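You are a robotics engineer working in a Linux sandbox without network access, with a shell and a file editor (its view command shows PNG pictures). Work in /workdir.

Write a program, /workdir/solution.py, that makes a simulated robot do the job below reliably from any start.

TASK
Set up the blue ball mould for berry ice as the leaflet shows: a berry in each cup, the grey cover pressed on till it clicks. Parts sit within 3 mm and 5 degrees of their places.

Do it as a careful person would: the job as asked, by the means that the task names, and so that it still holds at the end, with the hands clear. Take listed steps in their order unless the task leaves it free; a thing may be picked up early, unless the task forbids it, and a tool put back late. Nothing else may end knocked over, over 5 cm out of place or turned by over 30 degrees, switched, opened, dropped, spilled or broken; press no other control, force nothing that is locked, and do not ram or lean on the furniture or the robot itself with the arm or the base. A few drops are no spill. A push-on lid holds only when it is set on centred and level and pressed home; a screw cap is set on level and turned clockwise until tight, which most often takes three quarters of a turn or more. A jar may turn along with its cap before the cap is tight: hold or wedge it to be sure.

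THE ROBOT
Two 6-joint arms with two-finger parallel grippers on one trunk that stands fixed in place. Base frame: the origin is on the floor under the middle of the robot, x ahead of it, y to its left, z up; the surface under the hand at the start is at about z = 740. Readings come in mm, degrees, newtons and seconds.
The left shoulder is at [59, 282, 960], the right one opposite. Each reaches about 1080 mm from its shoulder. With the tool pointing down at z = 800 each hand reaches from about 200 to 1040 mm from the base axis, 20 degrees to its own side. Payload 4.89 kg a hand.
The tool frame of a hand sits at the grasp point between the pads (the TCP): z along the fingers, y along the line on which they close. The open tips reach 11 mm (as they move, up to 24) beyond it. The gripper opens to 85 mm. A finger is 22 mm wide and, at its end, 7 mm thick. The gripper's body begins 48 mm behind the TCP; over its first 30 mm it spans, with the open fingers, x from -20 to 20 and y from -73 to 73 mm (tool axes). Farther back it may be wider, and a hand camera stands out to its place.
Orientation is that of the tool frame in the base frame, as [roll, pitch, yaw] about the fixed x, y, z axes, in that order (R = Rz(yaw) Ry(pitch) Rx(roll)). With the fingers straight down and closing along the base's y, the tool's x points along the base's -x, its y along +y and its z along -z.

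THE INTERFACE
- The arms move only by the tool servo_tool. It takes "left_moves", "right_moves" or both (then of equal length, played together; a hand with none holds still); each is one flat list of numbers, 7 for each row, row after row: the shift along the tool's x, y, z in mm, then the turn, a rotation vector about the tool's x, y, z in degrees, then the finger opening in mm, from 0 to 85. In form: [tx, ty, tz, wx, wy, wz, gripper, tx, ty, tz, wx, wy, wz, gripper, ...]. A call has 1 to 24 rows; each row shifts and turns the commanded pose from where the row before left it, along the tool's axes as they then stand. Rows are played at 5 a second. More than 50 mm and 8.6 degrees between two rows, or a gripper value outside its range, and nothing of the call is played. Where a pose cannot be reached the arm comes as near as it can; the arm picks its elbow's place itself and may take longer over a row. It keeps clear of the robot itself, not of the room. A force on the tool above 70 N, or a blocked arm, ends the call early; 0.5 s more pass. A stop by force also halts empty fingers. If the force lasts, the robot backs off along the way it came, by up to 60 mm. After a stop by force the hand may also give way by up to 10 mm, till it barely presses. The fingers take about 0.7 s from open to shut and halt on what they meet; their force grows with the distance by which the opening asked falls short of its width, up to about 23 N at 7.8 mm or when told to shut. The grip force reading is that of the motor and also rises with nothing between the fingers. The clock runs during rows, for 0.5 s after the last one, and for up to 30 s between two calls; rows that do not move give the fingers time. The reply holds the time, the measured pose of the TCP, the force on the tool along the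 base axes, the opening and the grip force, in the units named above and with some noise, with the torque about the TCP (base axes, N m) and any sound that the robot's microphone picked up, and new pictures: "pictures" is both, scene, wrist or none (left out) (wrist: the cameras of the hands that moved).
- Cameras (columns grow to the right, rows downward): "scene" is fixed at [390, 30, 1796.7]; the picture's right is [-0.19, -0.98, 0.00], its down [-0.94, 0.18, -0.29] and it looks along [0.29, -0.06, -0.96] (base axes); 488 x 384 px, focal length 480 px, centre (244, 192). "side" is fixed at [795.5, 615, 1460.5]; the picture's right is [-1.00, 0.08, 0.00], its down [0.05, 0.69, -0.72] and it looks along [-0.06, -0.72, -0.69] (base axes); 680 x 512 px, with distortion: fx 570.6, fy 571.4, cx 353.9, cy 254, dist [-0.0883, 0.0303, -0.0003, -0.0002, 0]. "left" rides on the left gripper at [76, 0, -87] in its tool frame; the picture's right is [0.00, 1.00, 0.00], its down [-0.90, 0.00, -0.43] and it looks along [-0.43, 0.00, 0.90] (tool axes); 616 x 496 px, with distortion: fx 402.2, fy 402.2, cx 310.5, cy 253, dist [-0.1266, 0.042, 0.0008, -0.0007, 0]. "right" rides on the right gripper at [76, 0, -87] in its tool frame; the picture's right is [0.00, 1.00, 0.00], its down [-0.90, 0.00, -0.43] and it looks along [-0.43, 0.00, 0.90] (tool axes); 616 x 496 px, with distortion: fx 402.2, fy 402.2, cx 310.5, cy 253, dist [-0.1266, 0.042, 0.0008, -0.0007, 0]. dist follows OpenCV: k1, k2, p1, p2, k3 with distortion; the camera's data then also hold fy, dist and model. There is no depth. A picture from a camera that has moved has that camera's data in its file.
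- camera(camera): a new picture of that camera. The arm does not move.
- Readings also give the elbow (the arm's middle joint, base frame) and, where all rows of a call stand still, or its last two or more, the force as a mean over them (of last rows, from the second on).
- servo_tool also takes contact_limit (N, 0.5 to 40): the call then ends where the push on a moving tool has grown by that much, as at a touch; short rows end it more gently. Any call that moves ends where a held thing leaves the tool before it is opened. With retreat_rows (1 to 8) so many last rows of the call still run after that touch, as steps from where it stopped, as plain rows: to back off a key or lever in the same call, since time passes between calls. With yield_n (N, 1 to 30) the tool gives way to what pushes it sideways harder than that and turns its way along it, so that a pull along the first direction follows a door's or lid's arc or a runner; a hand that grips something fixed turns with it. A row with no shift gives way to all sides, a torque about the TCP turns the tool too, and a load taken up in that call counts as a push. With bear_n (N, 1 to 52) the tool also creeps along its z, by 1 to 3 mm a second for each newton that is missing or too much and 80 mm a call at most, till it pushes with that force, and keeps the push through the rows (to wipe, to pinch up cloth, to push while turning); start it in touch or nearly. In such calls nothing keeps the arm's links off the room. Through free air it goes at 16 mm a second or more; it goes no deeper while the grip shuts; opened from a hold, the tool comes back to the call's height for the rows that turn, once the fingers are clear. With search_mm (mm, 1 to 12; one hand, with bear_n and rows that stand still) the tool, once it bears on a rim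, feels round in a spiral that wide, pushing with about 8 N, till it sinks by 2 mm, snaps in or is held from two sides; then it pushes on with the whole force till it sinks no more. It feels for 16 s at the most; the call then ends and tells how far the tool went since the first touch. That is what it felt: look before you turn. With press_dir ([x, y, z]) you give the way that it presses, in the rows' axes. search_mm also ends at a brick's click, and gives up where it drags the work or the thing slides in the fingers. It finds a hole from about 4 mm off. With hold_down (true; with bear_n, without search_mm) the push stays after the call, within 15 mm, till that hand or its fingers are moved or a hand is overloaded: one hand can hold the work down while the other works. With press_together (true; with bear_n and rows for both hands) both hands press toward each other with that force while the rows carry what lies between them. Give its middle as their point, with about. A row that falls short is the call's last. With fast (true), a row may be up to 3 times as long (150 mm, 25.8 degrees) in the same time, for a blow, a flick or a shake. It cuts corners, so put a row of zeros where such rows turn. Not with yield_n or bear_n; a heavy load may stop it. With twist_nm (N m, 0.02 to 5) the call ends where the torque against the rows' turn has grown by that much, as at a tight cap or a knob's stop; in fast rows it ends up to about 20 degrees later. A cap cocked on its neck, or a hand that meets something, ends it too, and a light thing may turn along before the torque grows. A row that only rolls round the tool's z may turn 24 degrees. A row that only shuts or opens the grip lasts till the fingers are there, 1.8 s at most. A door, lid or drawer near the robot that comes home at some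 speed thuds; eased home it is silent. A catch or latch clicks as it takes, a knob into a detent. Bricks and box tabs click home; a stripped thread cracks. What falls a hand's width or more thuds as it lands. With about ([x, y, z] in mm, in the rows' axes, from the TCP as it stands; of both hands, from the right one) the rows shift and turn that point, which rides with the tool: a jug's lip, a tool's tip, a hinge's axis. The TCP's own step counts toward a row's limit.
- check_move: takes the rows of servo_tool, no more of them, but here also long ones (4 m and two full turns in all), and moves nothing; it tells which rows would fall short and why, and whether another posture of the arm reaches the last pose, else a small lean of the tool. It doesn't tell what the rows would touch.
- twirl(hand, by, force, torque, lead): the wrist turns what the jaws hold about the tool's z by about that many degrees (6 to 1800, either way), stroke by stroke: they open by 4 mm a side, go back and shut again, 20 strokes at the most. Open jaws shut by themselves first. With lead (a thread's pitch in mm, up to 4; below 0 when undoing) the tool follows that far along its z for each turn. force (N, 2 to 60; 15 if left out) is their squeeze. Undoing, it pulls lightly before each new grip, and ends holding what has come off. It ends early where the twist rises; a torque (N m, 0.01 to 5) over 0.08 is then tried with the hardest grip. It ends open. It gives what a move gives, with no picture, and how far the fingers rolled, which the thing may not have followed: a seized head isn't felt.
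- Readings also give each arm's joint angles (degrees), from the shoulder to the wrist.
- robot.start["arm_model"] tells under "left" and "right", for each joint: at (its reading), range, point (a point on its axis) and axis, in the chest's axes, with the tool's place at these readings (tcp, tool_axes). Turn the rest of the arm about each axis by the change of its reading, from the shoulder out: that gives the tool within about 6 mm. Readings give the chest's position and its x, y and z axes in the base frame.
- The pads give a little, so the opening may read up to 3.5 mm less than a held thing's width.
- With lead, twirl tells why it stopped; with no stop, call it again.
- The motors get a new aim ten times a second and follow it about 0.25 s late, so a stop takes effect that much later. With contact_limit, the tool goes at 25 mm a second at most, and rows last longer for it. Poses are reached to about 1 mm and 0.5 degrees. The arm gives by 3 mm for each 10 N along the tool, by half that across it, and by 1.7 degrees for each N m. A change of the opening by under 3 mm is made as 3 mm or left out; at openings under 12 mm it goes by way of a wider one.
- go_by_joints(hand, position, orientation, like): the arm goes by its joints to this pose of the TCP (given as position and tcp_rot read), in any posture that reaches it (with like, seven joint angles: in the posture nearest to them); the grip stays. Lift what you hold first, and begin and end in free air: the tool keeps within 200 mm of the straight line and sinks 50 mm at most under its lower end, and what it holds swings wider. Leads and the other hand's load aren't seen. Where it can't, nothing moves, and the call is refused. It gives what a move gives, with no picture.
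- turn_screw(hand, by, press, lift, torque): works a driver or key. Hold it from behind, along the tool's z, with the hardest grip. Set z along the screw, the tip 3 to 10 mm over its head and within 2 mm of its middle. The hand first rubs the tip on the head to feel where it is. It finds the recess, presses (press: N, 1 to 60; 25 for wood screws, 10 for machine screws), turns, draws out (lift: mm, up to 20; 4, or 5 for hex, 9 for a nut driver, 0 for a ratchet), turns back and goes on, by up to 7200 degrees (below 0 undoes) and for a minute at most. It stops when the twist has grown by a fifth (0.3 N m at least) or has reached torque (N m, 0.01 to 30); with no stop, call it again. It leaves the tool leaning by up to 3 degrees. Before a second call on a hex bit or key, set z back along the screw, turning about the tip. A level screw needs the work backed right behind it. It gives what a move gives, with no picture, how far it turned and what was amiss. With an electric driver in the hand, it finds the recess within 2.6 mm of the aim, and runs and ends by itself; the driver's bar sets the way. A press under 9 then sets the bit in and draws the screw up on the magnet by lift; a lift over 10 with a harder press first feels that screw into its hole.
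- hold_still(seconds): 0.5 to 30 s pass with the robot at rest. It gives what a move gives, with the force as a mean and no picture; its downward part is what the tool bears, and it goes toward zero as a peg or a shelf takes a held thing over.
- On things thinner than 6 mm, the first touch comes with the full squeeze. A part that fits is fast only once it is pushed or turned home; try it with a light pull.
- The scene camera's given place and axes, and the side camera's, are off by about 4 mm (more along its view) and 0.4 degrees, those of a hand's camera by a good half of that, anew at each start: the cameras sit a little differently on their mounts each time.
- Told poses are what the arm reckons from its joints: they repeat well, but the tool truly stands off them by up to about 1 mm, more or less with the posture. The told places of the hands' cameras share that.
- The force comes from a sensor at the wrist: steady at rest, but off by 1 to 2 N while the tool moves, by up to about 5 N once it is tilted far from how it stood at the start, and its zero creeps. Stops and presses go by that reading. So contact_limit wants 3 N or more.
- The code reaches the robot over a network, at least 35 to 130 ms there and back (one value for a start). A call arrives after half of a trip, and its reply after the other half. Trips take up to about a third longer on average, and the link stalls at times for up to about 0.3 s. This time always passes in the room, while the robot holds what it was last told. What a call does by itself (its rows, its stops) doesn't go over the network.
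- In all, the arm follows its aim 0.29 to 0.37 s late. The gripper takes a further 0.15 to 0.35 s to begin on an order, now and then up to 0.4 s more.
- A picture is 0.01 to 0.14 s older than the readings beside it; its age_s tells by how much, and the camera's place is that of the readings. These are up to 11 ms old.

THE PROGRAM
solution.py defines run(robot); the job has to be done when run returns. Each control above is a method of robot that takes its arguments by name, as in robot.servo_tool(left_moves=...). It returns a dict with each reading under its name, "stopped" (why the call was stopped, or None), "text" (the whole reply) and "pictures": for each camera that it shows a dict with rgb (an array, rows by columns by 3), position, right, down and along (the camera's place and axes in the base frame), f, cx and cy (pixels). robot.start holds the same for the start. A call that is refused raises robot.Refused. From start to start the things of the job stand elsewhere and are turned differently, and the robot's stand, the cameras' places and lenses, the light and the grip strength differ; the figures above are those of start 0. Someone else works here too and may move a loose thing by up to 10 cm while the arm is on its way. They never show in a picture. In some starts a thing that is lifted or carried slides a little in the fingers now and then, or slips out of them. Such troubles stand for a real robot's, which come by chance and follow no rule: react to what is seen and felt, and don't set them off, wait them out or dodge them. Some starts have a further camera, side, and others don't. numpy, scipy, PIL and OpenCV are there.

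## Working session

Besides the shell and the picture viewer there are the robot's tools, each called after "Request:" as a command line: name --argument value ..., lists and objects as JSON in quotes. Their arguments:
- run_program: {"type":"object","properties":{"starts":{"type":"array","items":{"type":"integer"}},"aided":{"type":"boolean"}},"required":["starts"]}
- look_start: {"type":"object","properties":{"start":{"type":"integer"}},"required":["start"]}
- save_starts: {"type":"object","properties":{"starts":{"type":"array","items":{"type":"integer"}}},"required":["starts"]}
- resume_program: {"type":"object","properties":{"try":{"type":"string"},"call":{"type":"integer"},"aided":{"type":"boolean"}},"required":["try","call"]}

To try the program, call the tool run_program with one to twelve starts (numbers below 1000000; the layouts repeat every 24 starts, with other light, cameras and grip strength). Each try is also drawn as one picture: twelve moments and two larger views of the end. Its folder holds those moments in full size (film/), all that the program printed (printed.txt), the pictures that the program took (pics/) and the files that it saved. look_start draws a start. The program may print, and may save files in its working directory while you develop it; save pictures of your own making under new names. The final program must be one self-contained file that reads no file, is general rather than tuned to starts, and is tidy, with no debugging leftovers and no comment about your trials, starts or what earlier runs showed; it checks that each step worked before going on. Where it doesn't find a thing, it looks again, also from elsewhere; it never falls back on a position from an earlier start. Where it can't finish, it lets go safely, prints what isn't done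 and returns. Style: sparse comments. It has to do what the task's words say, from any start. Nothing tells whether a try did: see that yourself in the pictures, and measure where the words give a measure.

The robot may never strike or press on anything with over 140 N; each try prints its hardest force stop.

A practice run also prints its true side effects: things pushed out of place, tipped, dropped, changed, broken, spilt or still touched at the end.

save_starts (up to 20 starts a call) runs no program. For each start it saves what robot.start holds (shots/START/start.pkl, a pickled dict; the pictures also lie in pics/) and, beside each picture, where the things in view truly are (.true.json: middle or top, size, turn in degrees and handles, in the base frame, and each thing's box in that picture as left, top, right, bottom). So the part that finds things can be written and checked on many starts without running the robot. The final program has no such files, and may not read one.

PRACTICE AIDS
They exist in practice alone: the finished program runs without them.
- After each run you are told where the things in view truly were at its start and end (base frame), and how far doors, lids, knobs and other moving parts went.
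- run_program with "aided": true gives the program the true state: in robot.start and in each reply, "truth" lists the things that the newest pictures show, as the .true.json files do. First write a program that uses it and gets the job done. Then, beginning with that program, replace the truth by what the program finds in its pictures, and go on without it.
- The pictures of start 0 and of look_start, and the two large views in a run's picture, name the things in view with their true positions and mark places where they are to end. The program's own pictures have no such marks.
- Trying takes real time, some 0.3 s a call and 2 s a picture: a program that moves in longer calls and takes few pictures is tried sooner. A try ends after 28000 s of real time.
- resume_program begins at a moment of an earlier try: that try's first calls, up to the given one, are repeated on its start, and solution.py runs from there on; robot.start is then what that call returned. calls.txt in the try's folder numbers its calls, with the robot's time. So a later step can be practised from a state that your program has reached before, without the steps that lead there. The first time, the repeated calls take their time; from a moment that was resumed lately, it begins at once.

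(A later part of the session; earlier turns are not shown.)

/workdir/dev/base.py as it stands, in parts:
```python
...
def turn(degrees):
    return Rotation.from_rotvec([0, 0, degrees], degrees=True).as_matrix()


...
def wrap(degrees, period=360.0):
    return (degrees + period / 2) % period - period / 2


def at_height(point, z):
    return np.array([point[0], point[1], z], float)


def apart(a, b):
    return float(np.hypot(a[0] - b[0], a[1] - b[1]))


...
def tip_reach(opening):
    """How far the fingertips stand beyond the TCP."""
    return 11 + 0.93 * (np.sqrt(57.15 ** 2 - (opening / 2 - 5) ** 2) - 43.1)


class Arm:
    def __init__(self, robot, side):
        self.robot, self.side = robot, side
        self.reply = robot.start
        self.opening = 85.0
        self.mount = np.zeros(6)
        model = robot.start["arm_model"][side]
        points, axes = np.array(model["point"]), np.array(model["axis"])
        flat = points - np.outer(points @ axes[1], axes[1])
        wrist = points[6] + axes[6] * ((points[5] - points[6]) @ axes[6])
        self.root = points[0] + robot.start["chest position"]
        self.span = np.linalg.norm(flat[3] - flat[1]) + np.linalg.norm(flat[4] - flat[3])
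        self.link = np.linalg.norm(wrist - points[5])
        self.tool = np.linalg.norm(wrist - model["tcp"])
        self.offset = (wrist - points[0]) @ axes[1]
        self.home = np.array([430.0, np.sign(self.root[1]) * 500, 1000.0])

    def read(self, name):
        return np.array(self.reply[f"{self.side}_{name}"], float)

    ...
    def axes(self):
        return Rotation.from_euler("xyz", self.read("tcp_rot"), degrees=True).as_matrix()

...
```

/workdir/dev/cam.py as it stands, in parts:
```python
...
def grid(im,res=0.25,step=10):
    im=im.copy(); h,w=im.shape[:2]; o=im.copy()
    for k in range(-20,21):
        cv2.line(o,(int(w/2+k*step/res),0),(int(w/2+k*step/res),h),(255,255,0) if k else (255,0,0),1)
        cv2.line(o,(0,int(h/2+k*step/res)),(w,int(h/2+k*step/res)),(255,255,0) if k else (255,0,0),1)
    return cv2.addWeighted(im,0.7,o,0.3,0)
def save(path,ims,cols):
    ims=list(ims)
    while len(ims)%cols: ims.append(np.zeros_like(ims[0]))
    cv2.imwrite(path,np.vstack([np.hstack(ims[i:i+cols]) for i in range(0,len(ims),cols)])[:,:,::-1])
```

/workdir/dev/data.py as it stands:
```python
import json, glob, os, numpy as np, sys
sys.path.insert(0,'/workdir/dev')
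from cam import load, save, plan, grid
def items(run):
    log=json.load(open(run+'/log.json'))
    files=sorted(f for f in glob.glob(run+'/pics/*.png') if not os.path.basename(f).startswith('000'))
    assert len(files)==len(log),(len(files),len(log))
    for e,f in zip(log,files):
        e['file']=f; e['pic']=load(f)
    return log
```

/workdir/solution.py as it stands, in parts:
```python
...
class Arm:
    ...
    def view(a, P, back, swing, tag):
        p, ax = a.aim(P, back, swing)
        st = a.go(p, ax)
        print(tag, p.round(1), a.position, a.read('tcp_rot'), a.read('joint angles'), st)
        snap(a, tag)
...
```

View /workdir/v/a.png

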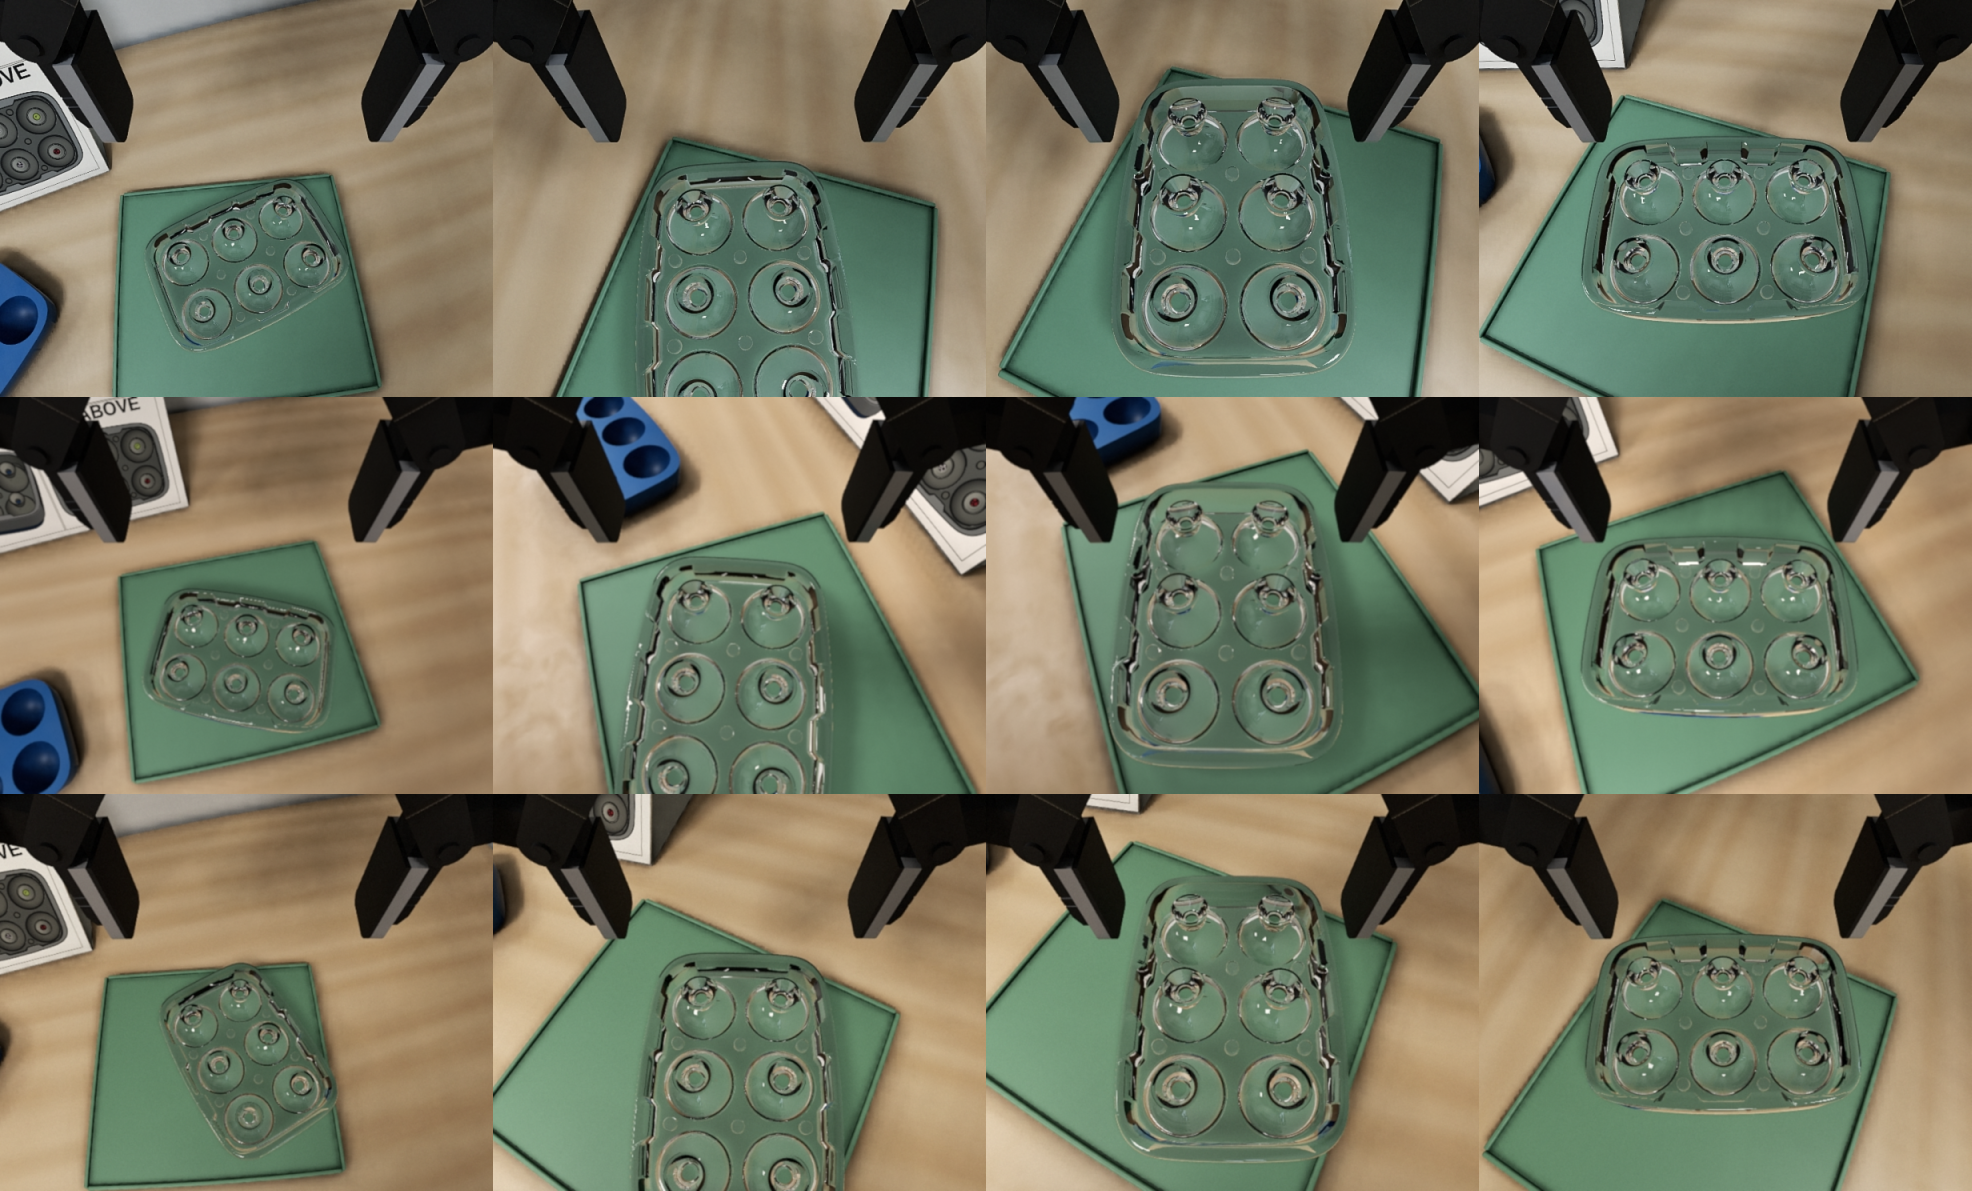

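```bash
cd /workdir; cat > dev/vis.py <<'E'


class View:
    """A picture with its camera; mount corrects a hand camera's told axes (radians) and place (mm)."""

    def __init__(self, picture, mount=np.zeros(6), hand=None):
        self.picture = picture
        left, _, right = np.linalg.svd([picture["right"], picture["down"], picture["along"]])
        self.axes = Rotation.from_rotvec(mount[:3]).as_matrix() @ left @ right
        self.place = picture["position"] + mount[3:] @ self.axes
        self.lens = np.array([[picture["f"], 0, picture["cx"]],
                              [0, picture.get("fy", picture["f"]), picture["cy"]], [0, 0, 1]], float)
        self.dist = np.array(picture.get("dist", np.zeros(5)), float)
        self.rgb = np.asarray(picture["rgb"], np.float32)
        self.free = np.ones(self.rgb.shape[:2], np.uint8)
        if hand is not None:
            self.hide_fingers(*hand)

    def hide_fingers(self, position, axes, width):
        tip, inner = tip_reach(width), width / 2
        pad = [(12, inner - 1, tip + 1), (12, inner + 9, tip + 1), (12, inner - 1, tip - 42), (12, inner + 24, tip - 25)]
        link = [(19, inner + 3, tip - 38), (19, inner + 26, tip - 30), (19, 8, -48), (19, 76, -48)]
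        for part in (pad, link):
            for side in (1, -1):
                corners = np.array([(sign * x, side * y, z) for x, y, z in part for sign in (1, -1)])
                pixels = self.project(position + corners @ axes.T)
                cv2.fillConvexPoly(self.free, cv2.convexHull(pixels.astype(np.int32)), 0)

    def project(self, points):
        q = (points - self.place) @ self.axes.T
        x, y = np.moveaxis(q[..., :2] / np.maximum(q[..., 2:], 1e-3), -1, 0)
        k1, k2, p1, p2, k3 = self.dist
        r = np.minimum(x * x + y * y, 2.0)
        gain = 1 + r * (k1 + r * (k2 + r * k3))
        bent = np.stack([x * gain + 2 * p1 * x * y + p2 * (r + 2 * x * x),
                         y * gain + p1 * (r + 2 * y * y) + 2 * p2 * x * y], -1)
        return np.clip(bent * np.diag(self.lens)[:2] + self.lens[:2, 2], -5000, 5000)

    def slide(self, point, z):
        """The point on the same line of sight at another height."""
        return self.place + (point - self.place) * (z - self.place[2]) / (point[..., 2:] - self.place[2])

    def sample(self, points, image=None):
        """Values of the picture at a 2-D array of points, and which of the points it shows."""
        pixels = self.project(points).astype(np.float32)
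        values = cv2.remap(self.rgb if image is None else image, pixels, None, cv2.INTER_LINEAR,
                           borderMode=cv2.BORDER_REPLICATE)
        return values, cv2.remap(self.free, pixels, None, cv2.INTER_NEAREST) > 0


class Plan:
    """A view redrawn on a level square grid."""

    def __init__(self, view, centre, half, cell):
        self.cell = cell
        steps = np.arange(-half, half + cell / 2, cell)
        self.points = centre + np.stack([*np.meshgrid(steps, steps), np.zeros((len(steps),) * 2)], -1)
        self.rgb, self.seen = view.sample(self.points)
        self.seen &= self.points[..., 0] < FAR_EDGE

    def around(self, half):
        steps = np.arange(-int(half / self.cell), int(half / self.cell) + 1) * self.cell
        return np.meshgrid(steps, steps)


def correlate(image, kernel):
    return cv2.filter2D(image.astype(np.float32), -1, kernel.astype(np.float32), borderType=cv2.BORDER_CONSTANT)


def tints(rgb):
    """Redness and blueness as log ratios to green."""
    logs = np.log(np.maximum(rgb, 0) + 6)
    return logs[..., 0] - logs[..., 1], logs[..., 2] - logs[..., 1]


def is_blue(rgb):
    red, blue = tints(rgb)
    return (blue - red > 0.55) & (blue > 0.1)


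def circle(count):
    angles = np.arange(count) * 2 * np.pi / count
    return np.stack([np.cos(angles), np.sin(angles), 0 * angles], -1)


class Pose:
    """The middle of the cups' rims or of the funnels' tops, and the heading of the long side."""

    def __init__(self, middle, yaw):
        self.middle, self.yaw = np.array(middle, float), yaw

    def at(self, local):
        return self.middle + np.asarray(local, float) @ turn(self.yaw).T

    def local(self, points):
        return (points - self.middle) @ turn(self.yaw)

    def differs(self, other):
        """The largest shift of a cup between the two poses, the half turn aside."""
        turned = np.radians(abs(wrap(self.yaw - other.yaw, 180)))
        return apart(self.middle, other.middle) + turned * np.linalg.norm(CUPS[0])


def outline_size(x, y):
    """1 on the outline of the mould's top, less inside."""
    return ((np.abs(x) / MOULD_HALF[0]) ** 5 + (np.abs(y) / MOULD_HALF[1]) ** 5) ** 0.2


def spot_mould(view, near, half):
    plan = Plan(view, at_height(near, MOULD_TOP), half, 2.5)
    blue = is_blue(plan.rgb) & plan.seen
    if blue.sum() * plan.cell ** 2 < 4000:
        return None
    top = blue & (plan.rgb[..., 2] > 0.68 * np.percentile(plan.rgb[..., 2][blue], 80))
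    x, y = plan.around(110)
    best = (0.0, None)
    for yaw in range(0, 180, 4):
        local = np.stack([x, y, 0 * x], -1) @ turn(yaw)
        size = outline_size(local[..., 0], local[..., 1])
        cups = np.linalg.norm(local[..., None, :] - CUPS, axis=-1).min(-1) < CUP_RADIUS
        face, border = (size < 1) & ~cups, (size > 1) & (size < 1.2)
        score = (correlate(top, face / face.sum() - cups / cups.sum() - border / border.sum() / 2)
                 + correlate(blue, cups / cups.sum() - border / border.sum()) / 2)
        peak = np.unravel_index(score.argmax(), score.shape)
        if score[peak] > best[0]:
            best = (score[peak], Pose(plan.points[peak], yaw))
    return best[1] if best[0] > 0.45 else None


def rim_points(view, pose, play):
    """Where the cups' dark insides end, near their expected rims, and the cup of each such point."""
    radii = CUP_RADIUS + np.arange(-play - 1, play + 1.01, 0.25)
    rays = np.tile(circle(36), (len(CUPS), 1))
    cup = np.repeat(np.arange(len(CUPS)), 36)
    rgb, seen = view.sample(pose.at(CUPS[cup, None] + rays[:, None] * radii[:, None]))
    level = cv2.GaussianBlur(rgb[..., 2], (9, 1), 1.5)
    rise = (level[:, 8:] - level[:, :-8]) * is_blue(rgb)[:, 8:]
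    rows, peak = np.arange(len(rise)), rise.argmax(1)
    good = seen.all(1) & (rise[rows, peak] > 0.12 * level[rows, peak + 8] + 3)
    weight = np.maximum(rise - 0.6 * rise[rows, peak, None], 0) * (np.abs(np.arange(rise.shape[1]) - peak[:, None]) < 6)
    radius = (weight * radii[4:-4]).sum(1) / (weight.sum(1) + 1e-9)
    return pose.at(CUPS[cup] + rays * radius[:, None])[good], cup[good]


def fit_mould(view, pose):
    """The pose that fits the cups' rims near a guess, or None where too little of them agrees."""
    for play in (6, 3, 2):
        points, cup = rim_points(view, pose, play)
        if len(points) < 60:
            return None

        def misses(p):
            return np.linalg.norm(points - Pose([*p[:2], MOULD_TOP], p[2]).at(CUPS[cup]), axis=1) - p[3]

        fit = least_squares(misses, [*pose.middle[:2], pose.yaw, CUP_RADIUS], loss="cauchy", f_scale=play / 5)
        pose = Pose([*fit.x[:2], MOULD_TOP], fit.x[2])
    agrees = np.abs(fit.fun) < 1.0
    cups_seen = (np.bincount(cup[agrees], minlength=len(CUPS)) >= 14).sum()
    return pose if agrees.mean() > 0.7 and cups_seen >= 3 and abs(fit.x[3] - CUP_RADIUS) < 1 else None


def cup_middles(view, pose):
    """Each cup's middle from its own rim; NaN where it is hidden."""
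    points, cup = rim_points(view, pose, 3)
    middles = np.full((len(CUPS), 3), np.nan)
    for index, guess in enumerate(pose.at(CUPS)):
        rim = points[cup == index, :2]
        if len(rim) >= 28:
            fit = least_squares(lambda p: np.linalg.norm(rim - p[:2], axis=1) - p[2], [*guess[:2], CUP_RADIUS],
                                loss="cauchy", f_scale=0.3)
            middles[index] = at_height(fit.x, MOULD_TOP)
    return middles


def solve_mount(views, marks):
    """The camera's mount error from the same marks, at known heights, as several views place them."""
    pixels = np.array([view.project(mark) for view, mark in zip(views, marks)])
    guess = np.nanmean(marks, axis=0)
    ranges = np.array([np.linalg.norm(guess - view.place, axis=1) / view.lens[0, 0] for view in views])

    def misses(p):
        points = guess + np.pad(p[6:].reshape(-1, 2), ((0, 0), (0, 1)))
        seen = np.array([View(view.picture, p[:6]).project(points) for view in views])
        return np.concatenate([np.nan_to_num((seen - pixels) * ranges[..., None]).ravel(), 0.3 * p[:6] / MOUNT_SPREAD])

    fit = least_squares(misses, np.zeros(6 + 2 * len(guess)), x_scale="jac")
    return fit.x[:6], np.abs(fit.fun[:-6]).max()
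E
cat > dev/const.py <<'E'

TABLE = 740.0
BOARD = TABLE + 8
MOULD_TOP = TABLE + 25
FAR_EDGE = 1120.0
MOULD_HALF = (82.5, 57.5)
CUP_RADIUS = 21.4
CUPS = np.array([(x, y, 0.0) for y in (26, -26) for x in (-52, 0, 52)])
MOUNT_SPREAD = np.array([0.004, 0.004, 0.004, 1.5, 1.5, 1.5])
E
cat > dev/mk.sh <<'E'
cd /workdir/dev; cat base.py const.py vis.py vis2.py 2>/dev/null > core.py
E
sh dev/mk.sh; cat > dev/t3.py <<'E'
from data import *
from core import *
import time
np.set_printoptions(precision=2,suppress=True,linewidth=200)
def mkview(e,mount=np.zeros(6)):
    hand=None
    if 'pos' in e: hand=(np.array(e['pos']),Rotation.from_euler('xyz',e['rot'],degrees=True).as_matrix(),e['width'])
    return View(e['pic'],mount,hand)
def tget(e,k): return [t for t in e['truth'] if k in t['name']]
if __name__=='__main__':
  mounts={}
  for s in (2,3,6,8,16,22):
    L=items(f'runs/008_start{s}'); m=tget(L[0],'mould')[0]
    t=time.time(); p=spot_mould(mkview(L[0]),[800,-150],480); print(s,m['centre'],m['yaw'],'scene',p.middle,wrap(p.yaw-m['yaw'],180),time.time()-t)
    vs,ms=[],[]
    es=[e for e in L if e['tag'].startswith('mould')]
    for e in es:
        v=mkview(e); q=spot_mould(v,p.middle,220); f=fit_mould(v,q)
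        f.yaw=p.yaw+wrap(f.yaw-p.yaw,180)
        print('   ',q.middle[:2]-m['centre'][:2],wrap(q.yaw-m['yaw'],180),f.middle[:2]-m['centre'][:2],round(wrap(f.yaw-m['yaw'],180),2))
        vs.append(v); ms.append(cup_middles(v,f))
    mount,err=solve_mount(vs,np.array(ms)); print('  mount',np.degrees(mount[:3]),mount[3:],err); mounts[s]=list(mount)
    for e in es:
        v=mkview(e,mount); f=fit_mould(v,f); c=cup_middles(v,f); pts,cup=rim_points(v,f,2)
        print('   ->',f.middle[:2]-m['centre'][:2],round(wrap(f.yaw-m['yaw'],180),2),'pitch',np.linalg.norm(c[0]-c[2])/2,np.linalg.norm(c[0]-c[3]),'r',np.median(np.linalg.norm(pts-f.at(CUPS[cup]),axis=1)),len(pts))
  json.dump(mounts,open('dev/mounts.json','w'))
  ims=[]
  for e in [L[3],L[-1]]:
    v=mkview(e); im=e['pic']['rgb'].copy(); im[v.free==0,0]=150; ims.append(im)
  save('v/a.png',ims,2)
E
python3 dev/t3.py
```

```text
2 [773.0, -262.0, 753.0] -49.0 scene [ 772.5 -260.   765. ] 1.0 0.5474448204040527Traceback (most recent call last):
  File "/workdir/dev/t3.py", line 19, in <module>
    f.yaw=p.yaw+wrap(f.yaw-p.yaw,180)
                     ^^^^^
AttributeError: 'NoneType' object has no attribute 'yaw'
```

View /workdir/v/a.png

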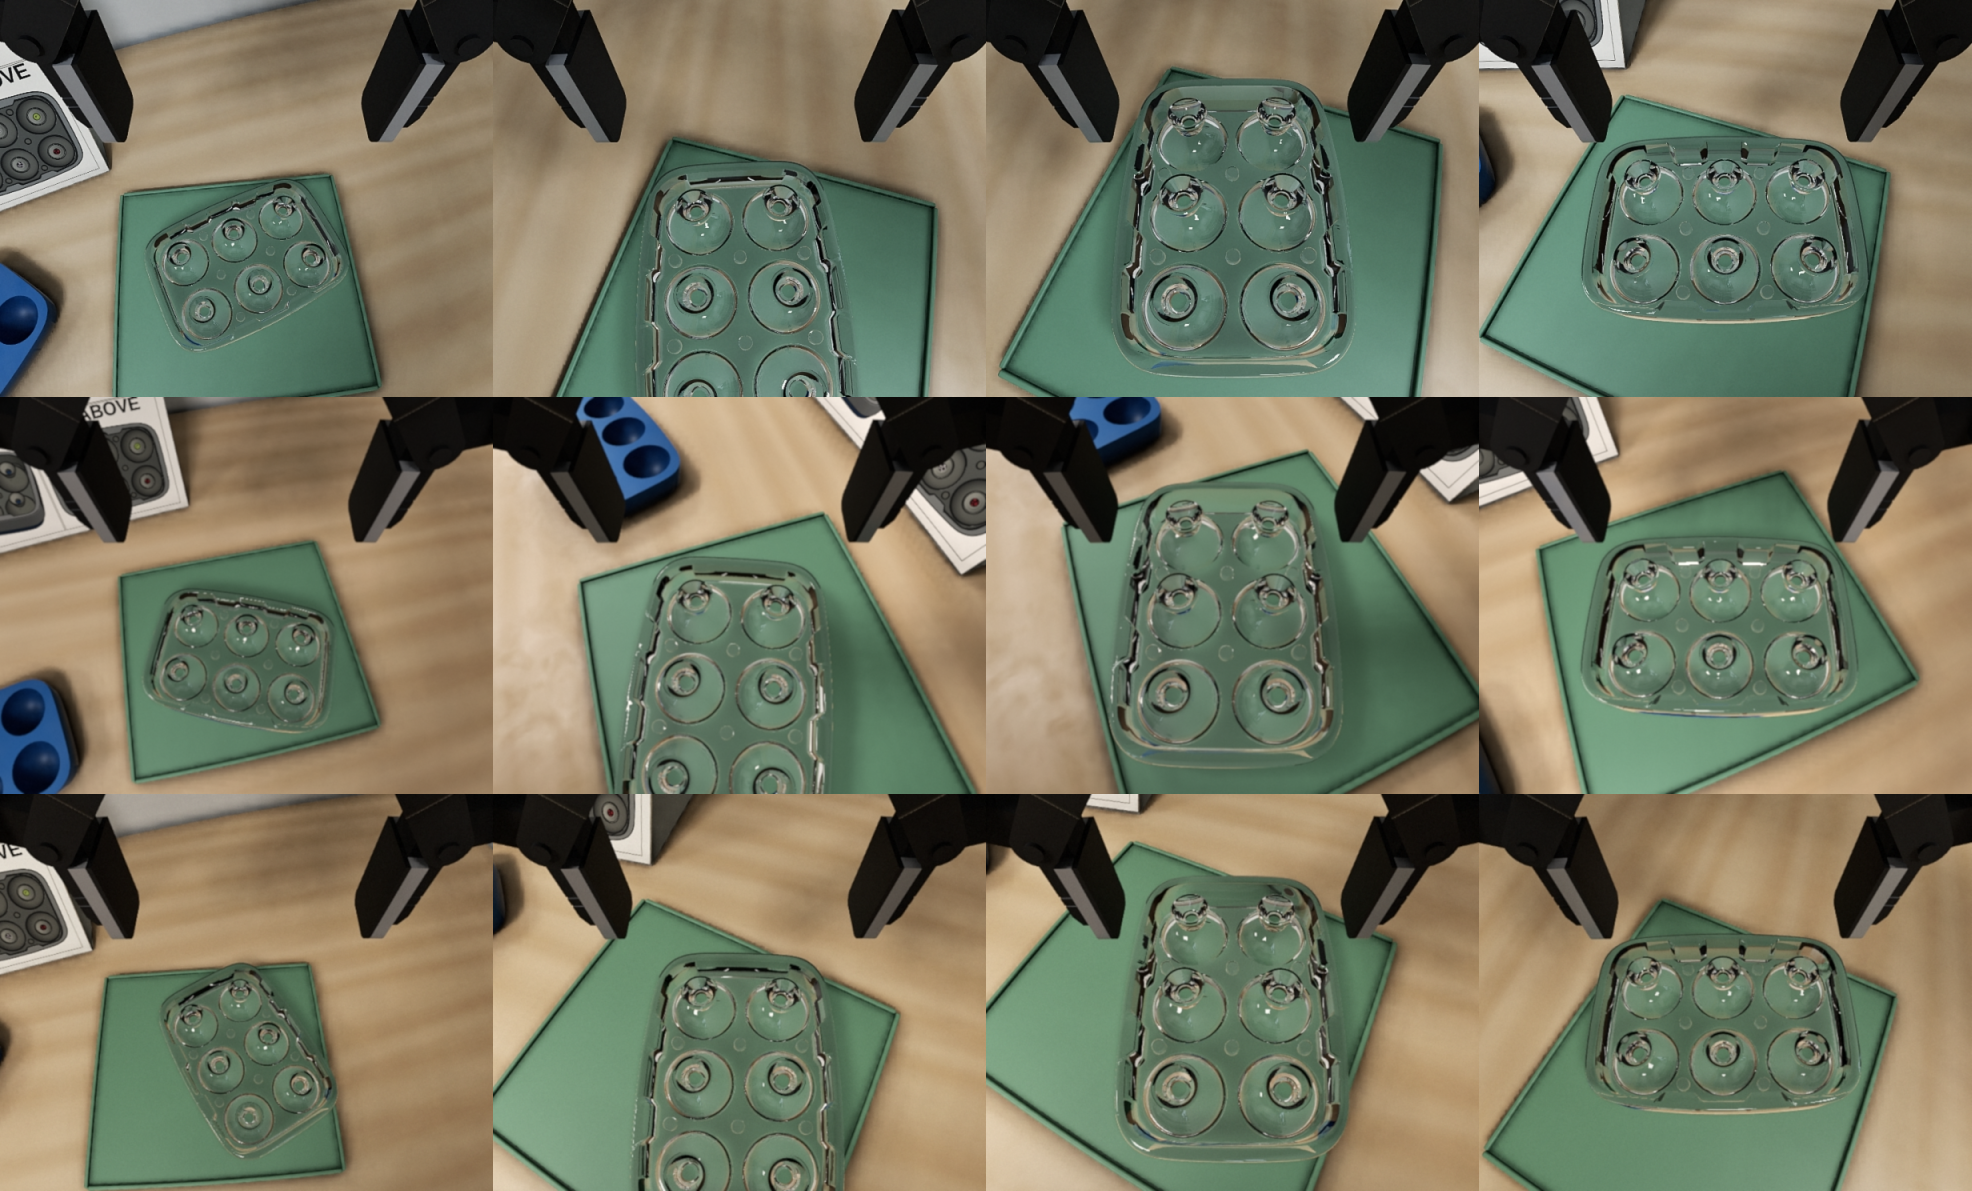

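```bash
cd /workdir; cat > dev/t4.py <<'E'
from t3 import *
L=items('runs/008_start2'); m=tget(L[0],'mould')[0]
e=[e for e in L if e['tag'].startswith('mould')][0]
v=mkview(e); q=spot_mould(v,m['centre'],220); print(q.middle,q.yaw)
pts,cup=rim_points(v,q,6); print(len(pts), np.linalg.norm(pts-q.at(CUPS[cup]),axis=1)[:40])
im=e['pic']['rgb'].copy(); im[v.free==0,0]=150
for u in v.project(pts): cv2.circle(im,tuple(u.round().astype(int)),1,(255,255,0),-1)
e=L[-1]; v=mkview(e); im2=e['pic']['rgb'].copy(); im2[v.free==0,0]=150
save('v/a.png',[im,im2],2)
E
python3 dev/t4.py
```

```text
[ 773.  -264.5  765. ] 132
216 [21.87 22.28 22.77 23.18 23.54 24.04 24.4  24.67 24.87 25.07 25.14 25.29 25.17 24.98 24.79 24.45 24.02 23.69 23.19 22.82 22.25 21.92 21.65 21.22 20.84 20.53 20.33 20.24 20.11 20.18 20.26 20.39 20.54
 20.85 21.15 21.44 24.62 24.75 24.83 24.9 ]
```

View /workdir/v/a.png

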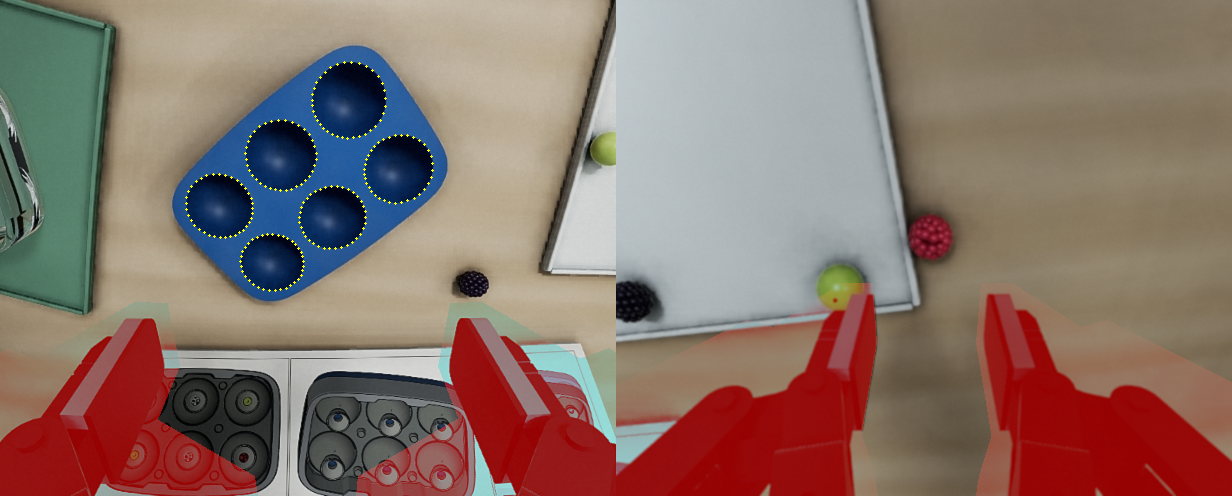

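```bash
cd /workdir; sed -i 's/CUP_RADIUS = 21.4/CUP_RADIUS = 22.2/' dev/const.py; python3 - <<'E'
s=open('dev/vis.py').read()
s=s.replace("abs(fit.x[3] - CUP_RADIUS) < 1 ","abs(fit.x[3] - CUP_RADIUS) < 1.5 ")
s=s.replace("""link = [(19, inner + 3, tip - 38), (19, inner + 26, tip - 30), (19, 8, -48), (19, 76, -48)]""",
"""link = [(16, inner, tip - 38), (16, inner + 23, tip - 33), (16, inner / 2, -60), (16, inner + 42, -48)]""")
s=s.replace("(12, inner + 24, tip - 25)]","(12, inner + 19, tip - 25)]").replace("(12, inner - 1, tip + 1), (12, inner + 9, tip + 1), (12, inner - 1, tip - 42)","(12, inner - 2, tip + 1), (12, inner + 9, tip + 1), (12, inner - 2, tip - 42)")
open('dev/vis.py','w').write(s)
E
sh dev/mk.sh; python3 dev/t3.py
```

```text
2 [773.0, -262.0, 753.0] -49.0 scene [ 772.5 -260.   765. ] 1.0 0.5087008476257324Traceback (most recent call last):
  File "/workdir/dev/t3.py", line 19, in <module>
    f.yaw=p.yaw+wrap(f.yaw-p.yaw,180)
                     ^^^^^
AttributeError: 'NoneType' object has no attribute 'yaw'
```

View /workdir/v/a.png

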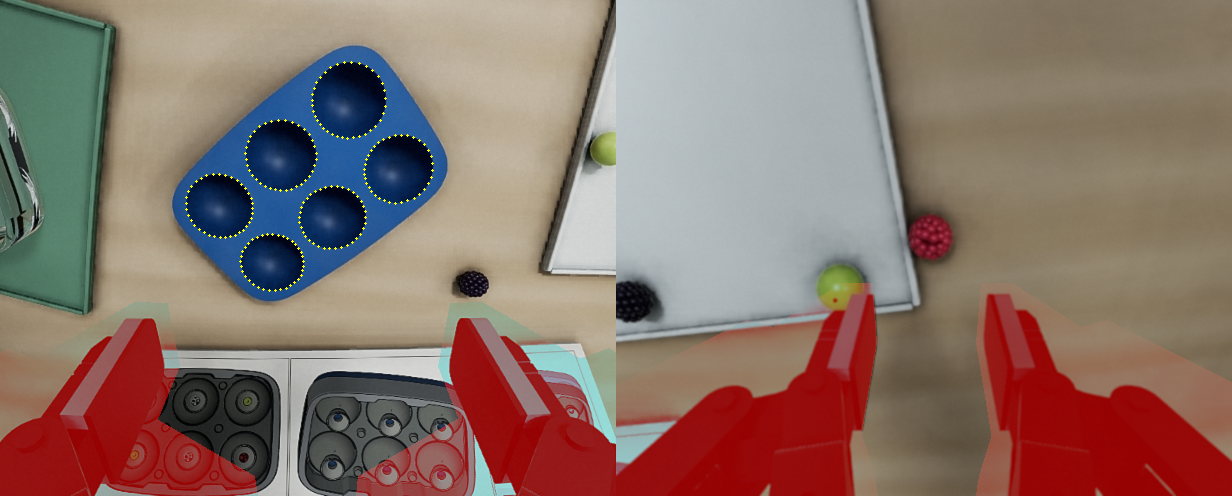

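```bash
cd /workdir; cat > dev/t4.py <<'E'
from t3 import *
for s in (2,3,6,8,16,22):
  L=items(f'runs/008_start{s}'); m=tget(L[0],'mould')[0]
  for e in [e for e in L if e['tag'].startswith('mould')][::3]:
    v=mkview(e); q=spot_mould(v,m['centre'],220)
    pts,cup=rim_points(v,q,6); out=[]
    for i in range(6):
        rim=pts[cup==i,:2]
        f=least_squares(lambda p: np.linalg.norm(rim - p[:2], axis=1) - p[2], [*q.at(CUPS[i])[:2], 22],loss="cauchy", f_scale=0.3)
        out.append(f.x)
    out=np.array(out); loc=q.local(np.c_[out[:,:2],np.full(6,765)])[:,:2]
    print(s,(loc-loc.mean(0)).ravel(),out[:,2])
E
python3 dev/t4.py
```

```text
2 [-53.95  28.72   0.68  27.34  55.28  26.02 -55.29 -26.05  -0.65 -27.37  53.94 -28.66] [22.69 22.64 22.63 22.68 22.65 22.62]
2 [-54.5   28.94   0.68  27.62  55.82  26.27 -55.8  -26.33  -0.63 -27.62  54.43 -28.89] [22.94 22.87 22.82 22.92 22.88 22.83]
3 [-52.67  26.99   0.1   26.57  53.07  26.18 -52.99 -26.09  -0.21 -26.59  52.71 -27.06] [21.9  21.93 21.97 21.89 21.92 21.96]
3 [-52.55  26.91   0.08  26.53  52.93  26.13 -52.84 -26.01  -0.24 -26.53  52.62 -27.04] [21.85 21.92 21.96 21.85 21.89 21.92]
6 [-52.73  27.79   0.56  26.68  53.85  25.6  -53.8  -25.6   -0.56 -26.71  52.68 -27.77] [21.98 21.96 21.96 21.94 21.95 21.94]
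6 [-52.74  27.8    0.54  26.67  53.88  25.61 -53.8  -25.6   -0.58 -26.68  52.69 -27.8 ] [22.03 22.04 22.02 22.   22.   21.98]
8 [-53.25  27.62   0.34  26.9   53.96  26.21 -53.97 -26.23  -0.38 -26.89  53.3  -27.62] [22.2  22.17 22.16 22.21 22.21 22.17]
8 [-53.4   27.69   0.35  27.01  54.13  26.28 -54.18 -26.28  -0.37 -27.02  53.46 -27.69] [22.31 22.27 22.26 22.33 22.3  22.27]
16 [-53.58  26.12  -0.31  26.72  52.99  27.29 -53.01 -27.31   0.31 -26.69  53.61 -26.13] [22.01 22.02 22.   22.03 21.99 21.99]
16 [-53.57  26.11  -0.32  26.74  52.96  27.29 -52.98 -27.3    0.3  -26.72  53.6  -26.12] [22.07 22.04 22.04 22.06 22.05 22.03]
22 [-52.47  26.27  -0.07  26.36  52.39  26.43 -52.4  -26.4    0.03 -26.36  52.52 -26.3 ] [21.71 21.72 21.75 21.75 21.76 21.77]
22 [-52.22  26.15  -0.08  26.24  52.17  26.33 -52.17 -26.26  -0.01 -26.25  52.3  -26.22] [21.64 21.66 21.67 21.65 21.68 21.69]
```

```bash
cd /workdir; python3 - <<'E'
s=open('dev/vis.py').read()
a=s.index('def rim_points'); b=s.index('def solve_mount')
s=s[:a]+'''def rim_points(view, pose, play):
    """Where the cups' dark insides end, near their expected rims, and the cup of each such point."""
    radii = CUP_RADIUS + np.arange(-play - 1, play + 1.01, 0.25)
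    rays = np.tile(circle(36), (len(CUPS), 1))
    cup = np.repeat(np.arange(len(CUPS)), 36)
    rgb, seen = view.sample(pose.at(CUPS[cup, None] + rays[:, None] * radii[:, None]))
    level = cv2.GaussianBlur(rgb[..., 2], (9, 1), 1.5)
    rise = (level[:, 8:] - level[:, :-8]) * is_blue(rgb)[:, 8:]
    rows, peak = np.arange(len(rise)), rise.argmax(1)
    good = seen.all(1) & (rise[rows, peak] > 0.12 * level[rows, peak + 8] + 3)
    near_peak = np.abs(np.arange(rise.shape[1]) - peak[:, None]) < 6
    weight = np.maximum(rise - 0.6 * rise[rows, peak, None], 0) * near_peak
    radius = (weight * radii[4:-4]).sum(1) / (weight.sum(1) + 1e-9)
    return pose.at(CUPS[cup] + rays * radius[:, None])[good], cup[good]


def fit_mould(view, pose, height_play=0.2):
    """The pose that fits the cups' rims near a guess, or None where too little of them agrees."""
    for play in (6, 3, 2):
        points, cup = rim_points(view, pose, play)
        if len(points) < 60:
            return None

        def misses(p):
            rims = np.linalg.norm(view.slide(points, p[2]) - Pose(p[:3], p[3]).at(CUPS[cup]), axis=1) - CUP_RADIUS
            return np.append(rims, 0.2 * (p[2] - MOULD_TOP) / height_play)

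        fit = least_squares(misses, [*pose.middle, pose.yaw], loss="soft_l1", f_scale=play / 8)
        pose = Pose(fit.x[:3], fit.x[3])
    agrees = np.abs(fit.fun[:-1]) < 1.0
    cups_seen = (np.bincount(cup[agrees], minlength=len(CUPS)) >= 14).sum()
    return pose if agrees.mean() > 0.7 and cups_seen >= 3 and abs(pose.middle[2] - MOULD_TOP) < 14 else None


'''+s[b:]
open('dev/vis.py','w').write(s)
s=open('dev/const.py').read()
s=s.replace("CUP_RADIUS = 22.2","CUP_RADIUS = 22.0").replace("(26, -26) for x in (-52, 0, 52)","(26.7, -26.7) for x in (-53.4, 0, 53.4)").replace("(82.5, 57.5)","(84.5, 59.0)").replace("1.5, 1.5, 1.5]","1.5, 1.5, 4.0]")
open('dev/const.py','w').write(s)
s=open('dev/t3.py').read()
s=s.replace("f=fit_mould(v,q)","f=fit_mould(v,q,20)").replace("ms.append(cup_middles(v,f))","ms.append(v.slide(f.at(CUPS),765))").replace("f.middle[:2]-m['centre'][:2]","f.middle-at_height(m['centre'],765)")
s=s.replace("f=fit_mould(v,f); c=cup_middles(v,f);","f=fit_mould(v,f,20);").replace(",'pitch',np.linalg.norm(c[0]-c[2])/2,np.linalg.norm(c[0]-c[3])","")
s=s.replace("        print('   ',q.middle","        if 0: print('   ',q.middle")
open('dev/t3.py','w').write(s)
E
sh dev/mk.sh; python3 dev/t3.py
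```

```text
2 [773.0, -262.0, 753.0] -49.0 scene [ 772.5 -260.   765. ] 1.0 0.5291378498077393
  mount [ 0.01 -0.29 -0.12] [ 0.38 -0.09  6.16] 0.20985460015795934
   -> [0.05 0.58 0.72] -0.43 r 22.0954519878171 216
   -> [0.27 1.01 0.96] -0.42 r 22.101580286116366 216
   -> [0.22 0.54 0.67] -0.39 r 22.090149312061733 216
   -> [-0.15  0.7   0.69] -0.42 r 22.11555511290939 216
3 [862.0, -260.0, 753.0] -24.0 scene [ 862.5 -265.   765. ] 0.0 0.567063570022583
  mount [ 0.07 -0.06  0.04] [ 1.95 -1.22 -0.04] 0.1689656797771052
   -> [-0.47 -0.33 -2.2 ] -0.39 r 22.093037448014492 216
   -> [-0.88 -1.09 -1.62] -0.3 r 22.101188510412072 216
   -> [-0.78  0.25 -1.64] -0.37 r 22.075522752756136 216
   -> [-0.32 -0.25 -2.07] -0.39 r 22.107407372344866 216
6 [726.0, -204.0, 753.0] 103.0 scene [ 725.  -202.5  765. ] 1.0 0.5417904853820801
  mount [ 0.03  0.02 -0.03] [-1.26  0.39  0.67] 0.05704735791848952
   -> [ 0.03  0.12 -0.86] -0.22 r 21.995018183432173 216
   -> [-0.15 -0.08 -0.51] -0.21 r 22.044905846594922 216
   -> [-0.17  0.35 -0.72] -0.22 r 22.018736143775758 216
   -> [ 0.06  0.19 -0.58] -0.22 r 22.03335451922344 216
8 [747.0, -133.0, 753.0] 160.0 scene [ 750.  -132.5  765. ] 0.0 0.46853041648864746
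  mount [-0.04  0.22  0.06] [-1.3   0.64  1.51] 0.13139777976156447
   -> [-0.33 -1.27  0.43] -0.76 r 22.05375973242477 216
   -> [-0.41 -1.12  0.56] -0.76 r 22.081079425751266 216
   -> [-0.23 -1.58  0.52] -0.75 r 22.06739251904314 216
   -> [-0.42 -1.33  0.68] -0.76 r 22.059415581033733 216
16 [909.0, -167.0, 753.0] 132.0 scene [ 917.5 -170.   765. ] 0.0 0.4850621223449707
  mount [ 0.07 -0.16 -0.04] [ 0.75 -0.66  0.68] 0.1602409215758638
   -> [ 1.97 -0.16 -1.01] 0.65 r 22.024610677811324 216
   -> [ 1.9  -0.57 -0.87] 0.64 r 22.066358479972642 216
   -> [ 1.87  0.25 -1.  ] 0.66 r 22.03923597911042 216
   -> [ 1.94  0.03 -0.87] 0.64 r 22.051846293843965 216
22 [841.0, -235.0, 753.0] -24.0 scene [ 840. -220.  765.] 0.0 0.45754384994506836
  mount [0.06 0.1  0.05] [-0.05  0.18 -2.17] 0.15785045939183162
   -> [ 1.46 -1.4  -1.75] 0.1 r 22.074525173269766 216
   -> [ 1.23 -2.11 -1.47] 0.08 r 22.083968500350007 216
   -> [ 1.24 -0.85 -1.59] 0.12 r 22.075415028660043 216
   -> [ 1.43 -1.39 -1.46] 0.09 r 22.081181272382402 216
```

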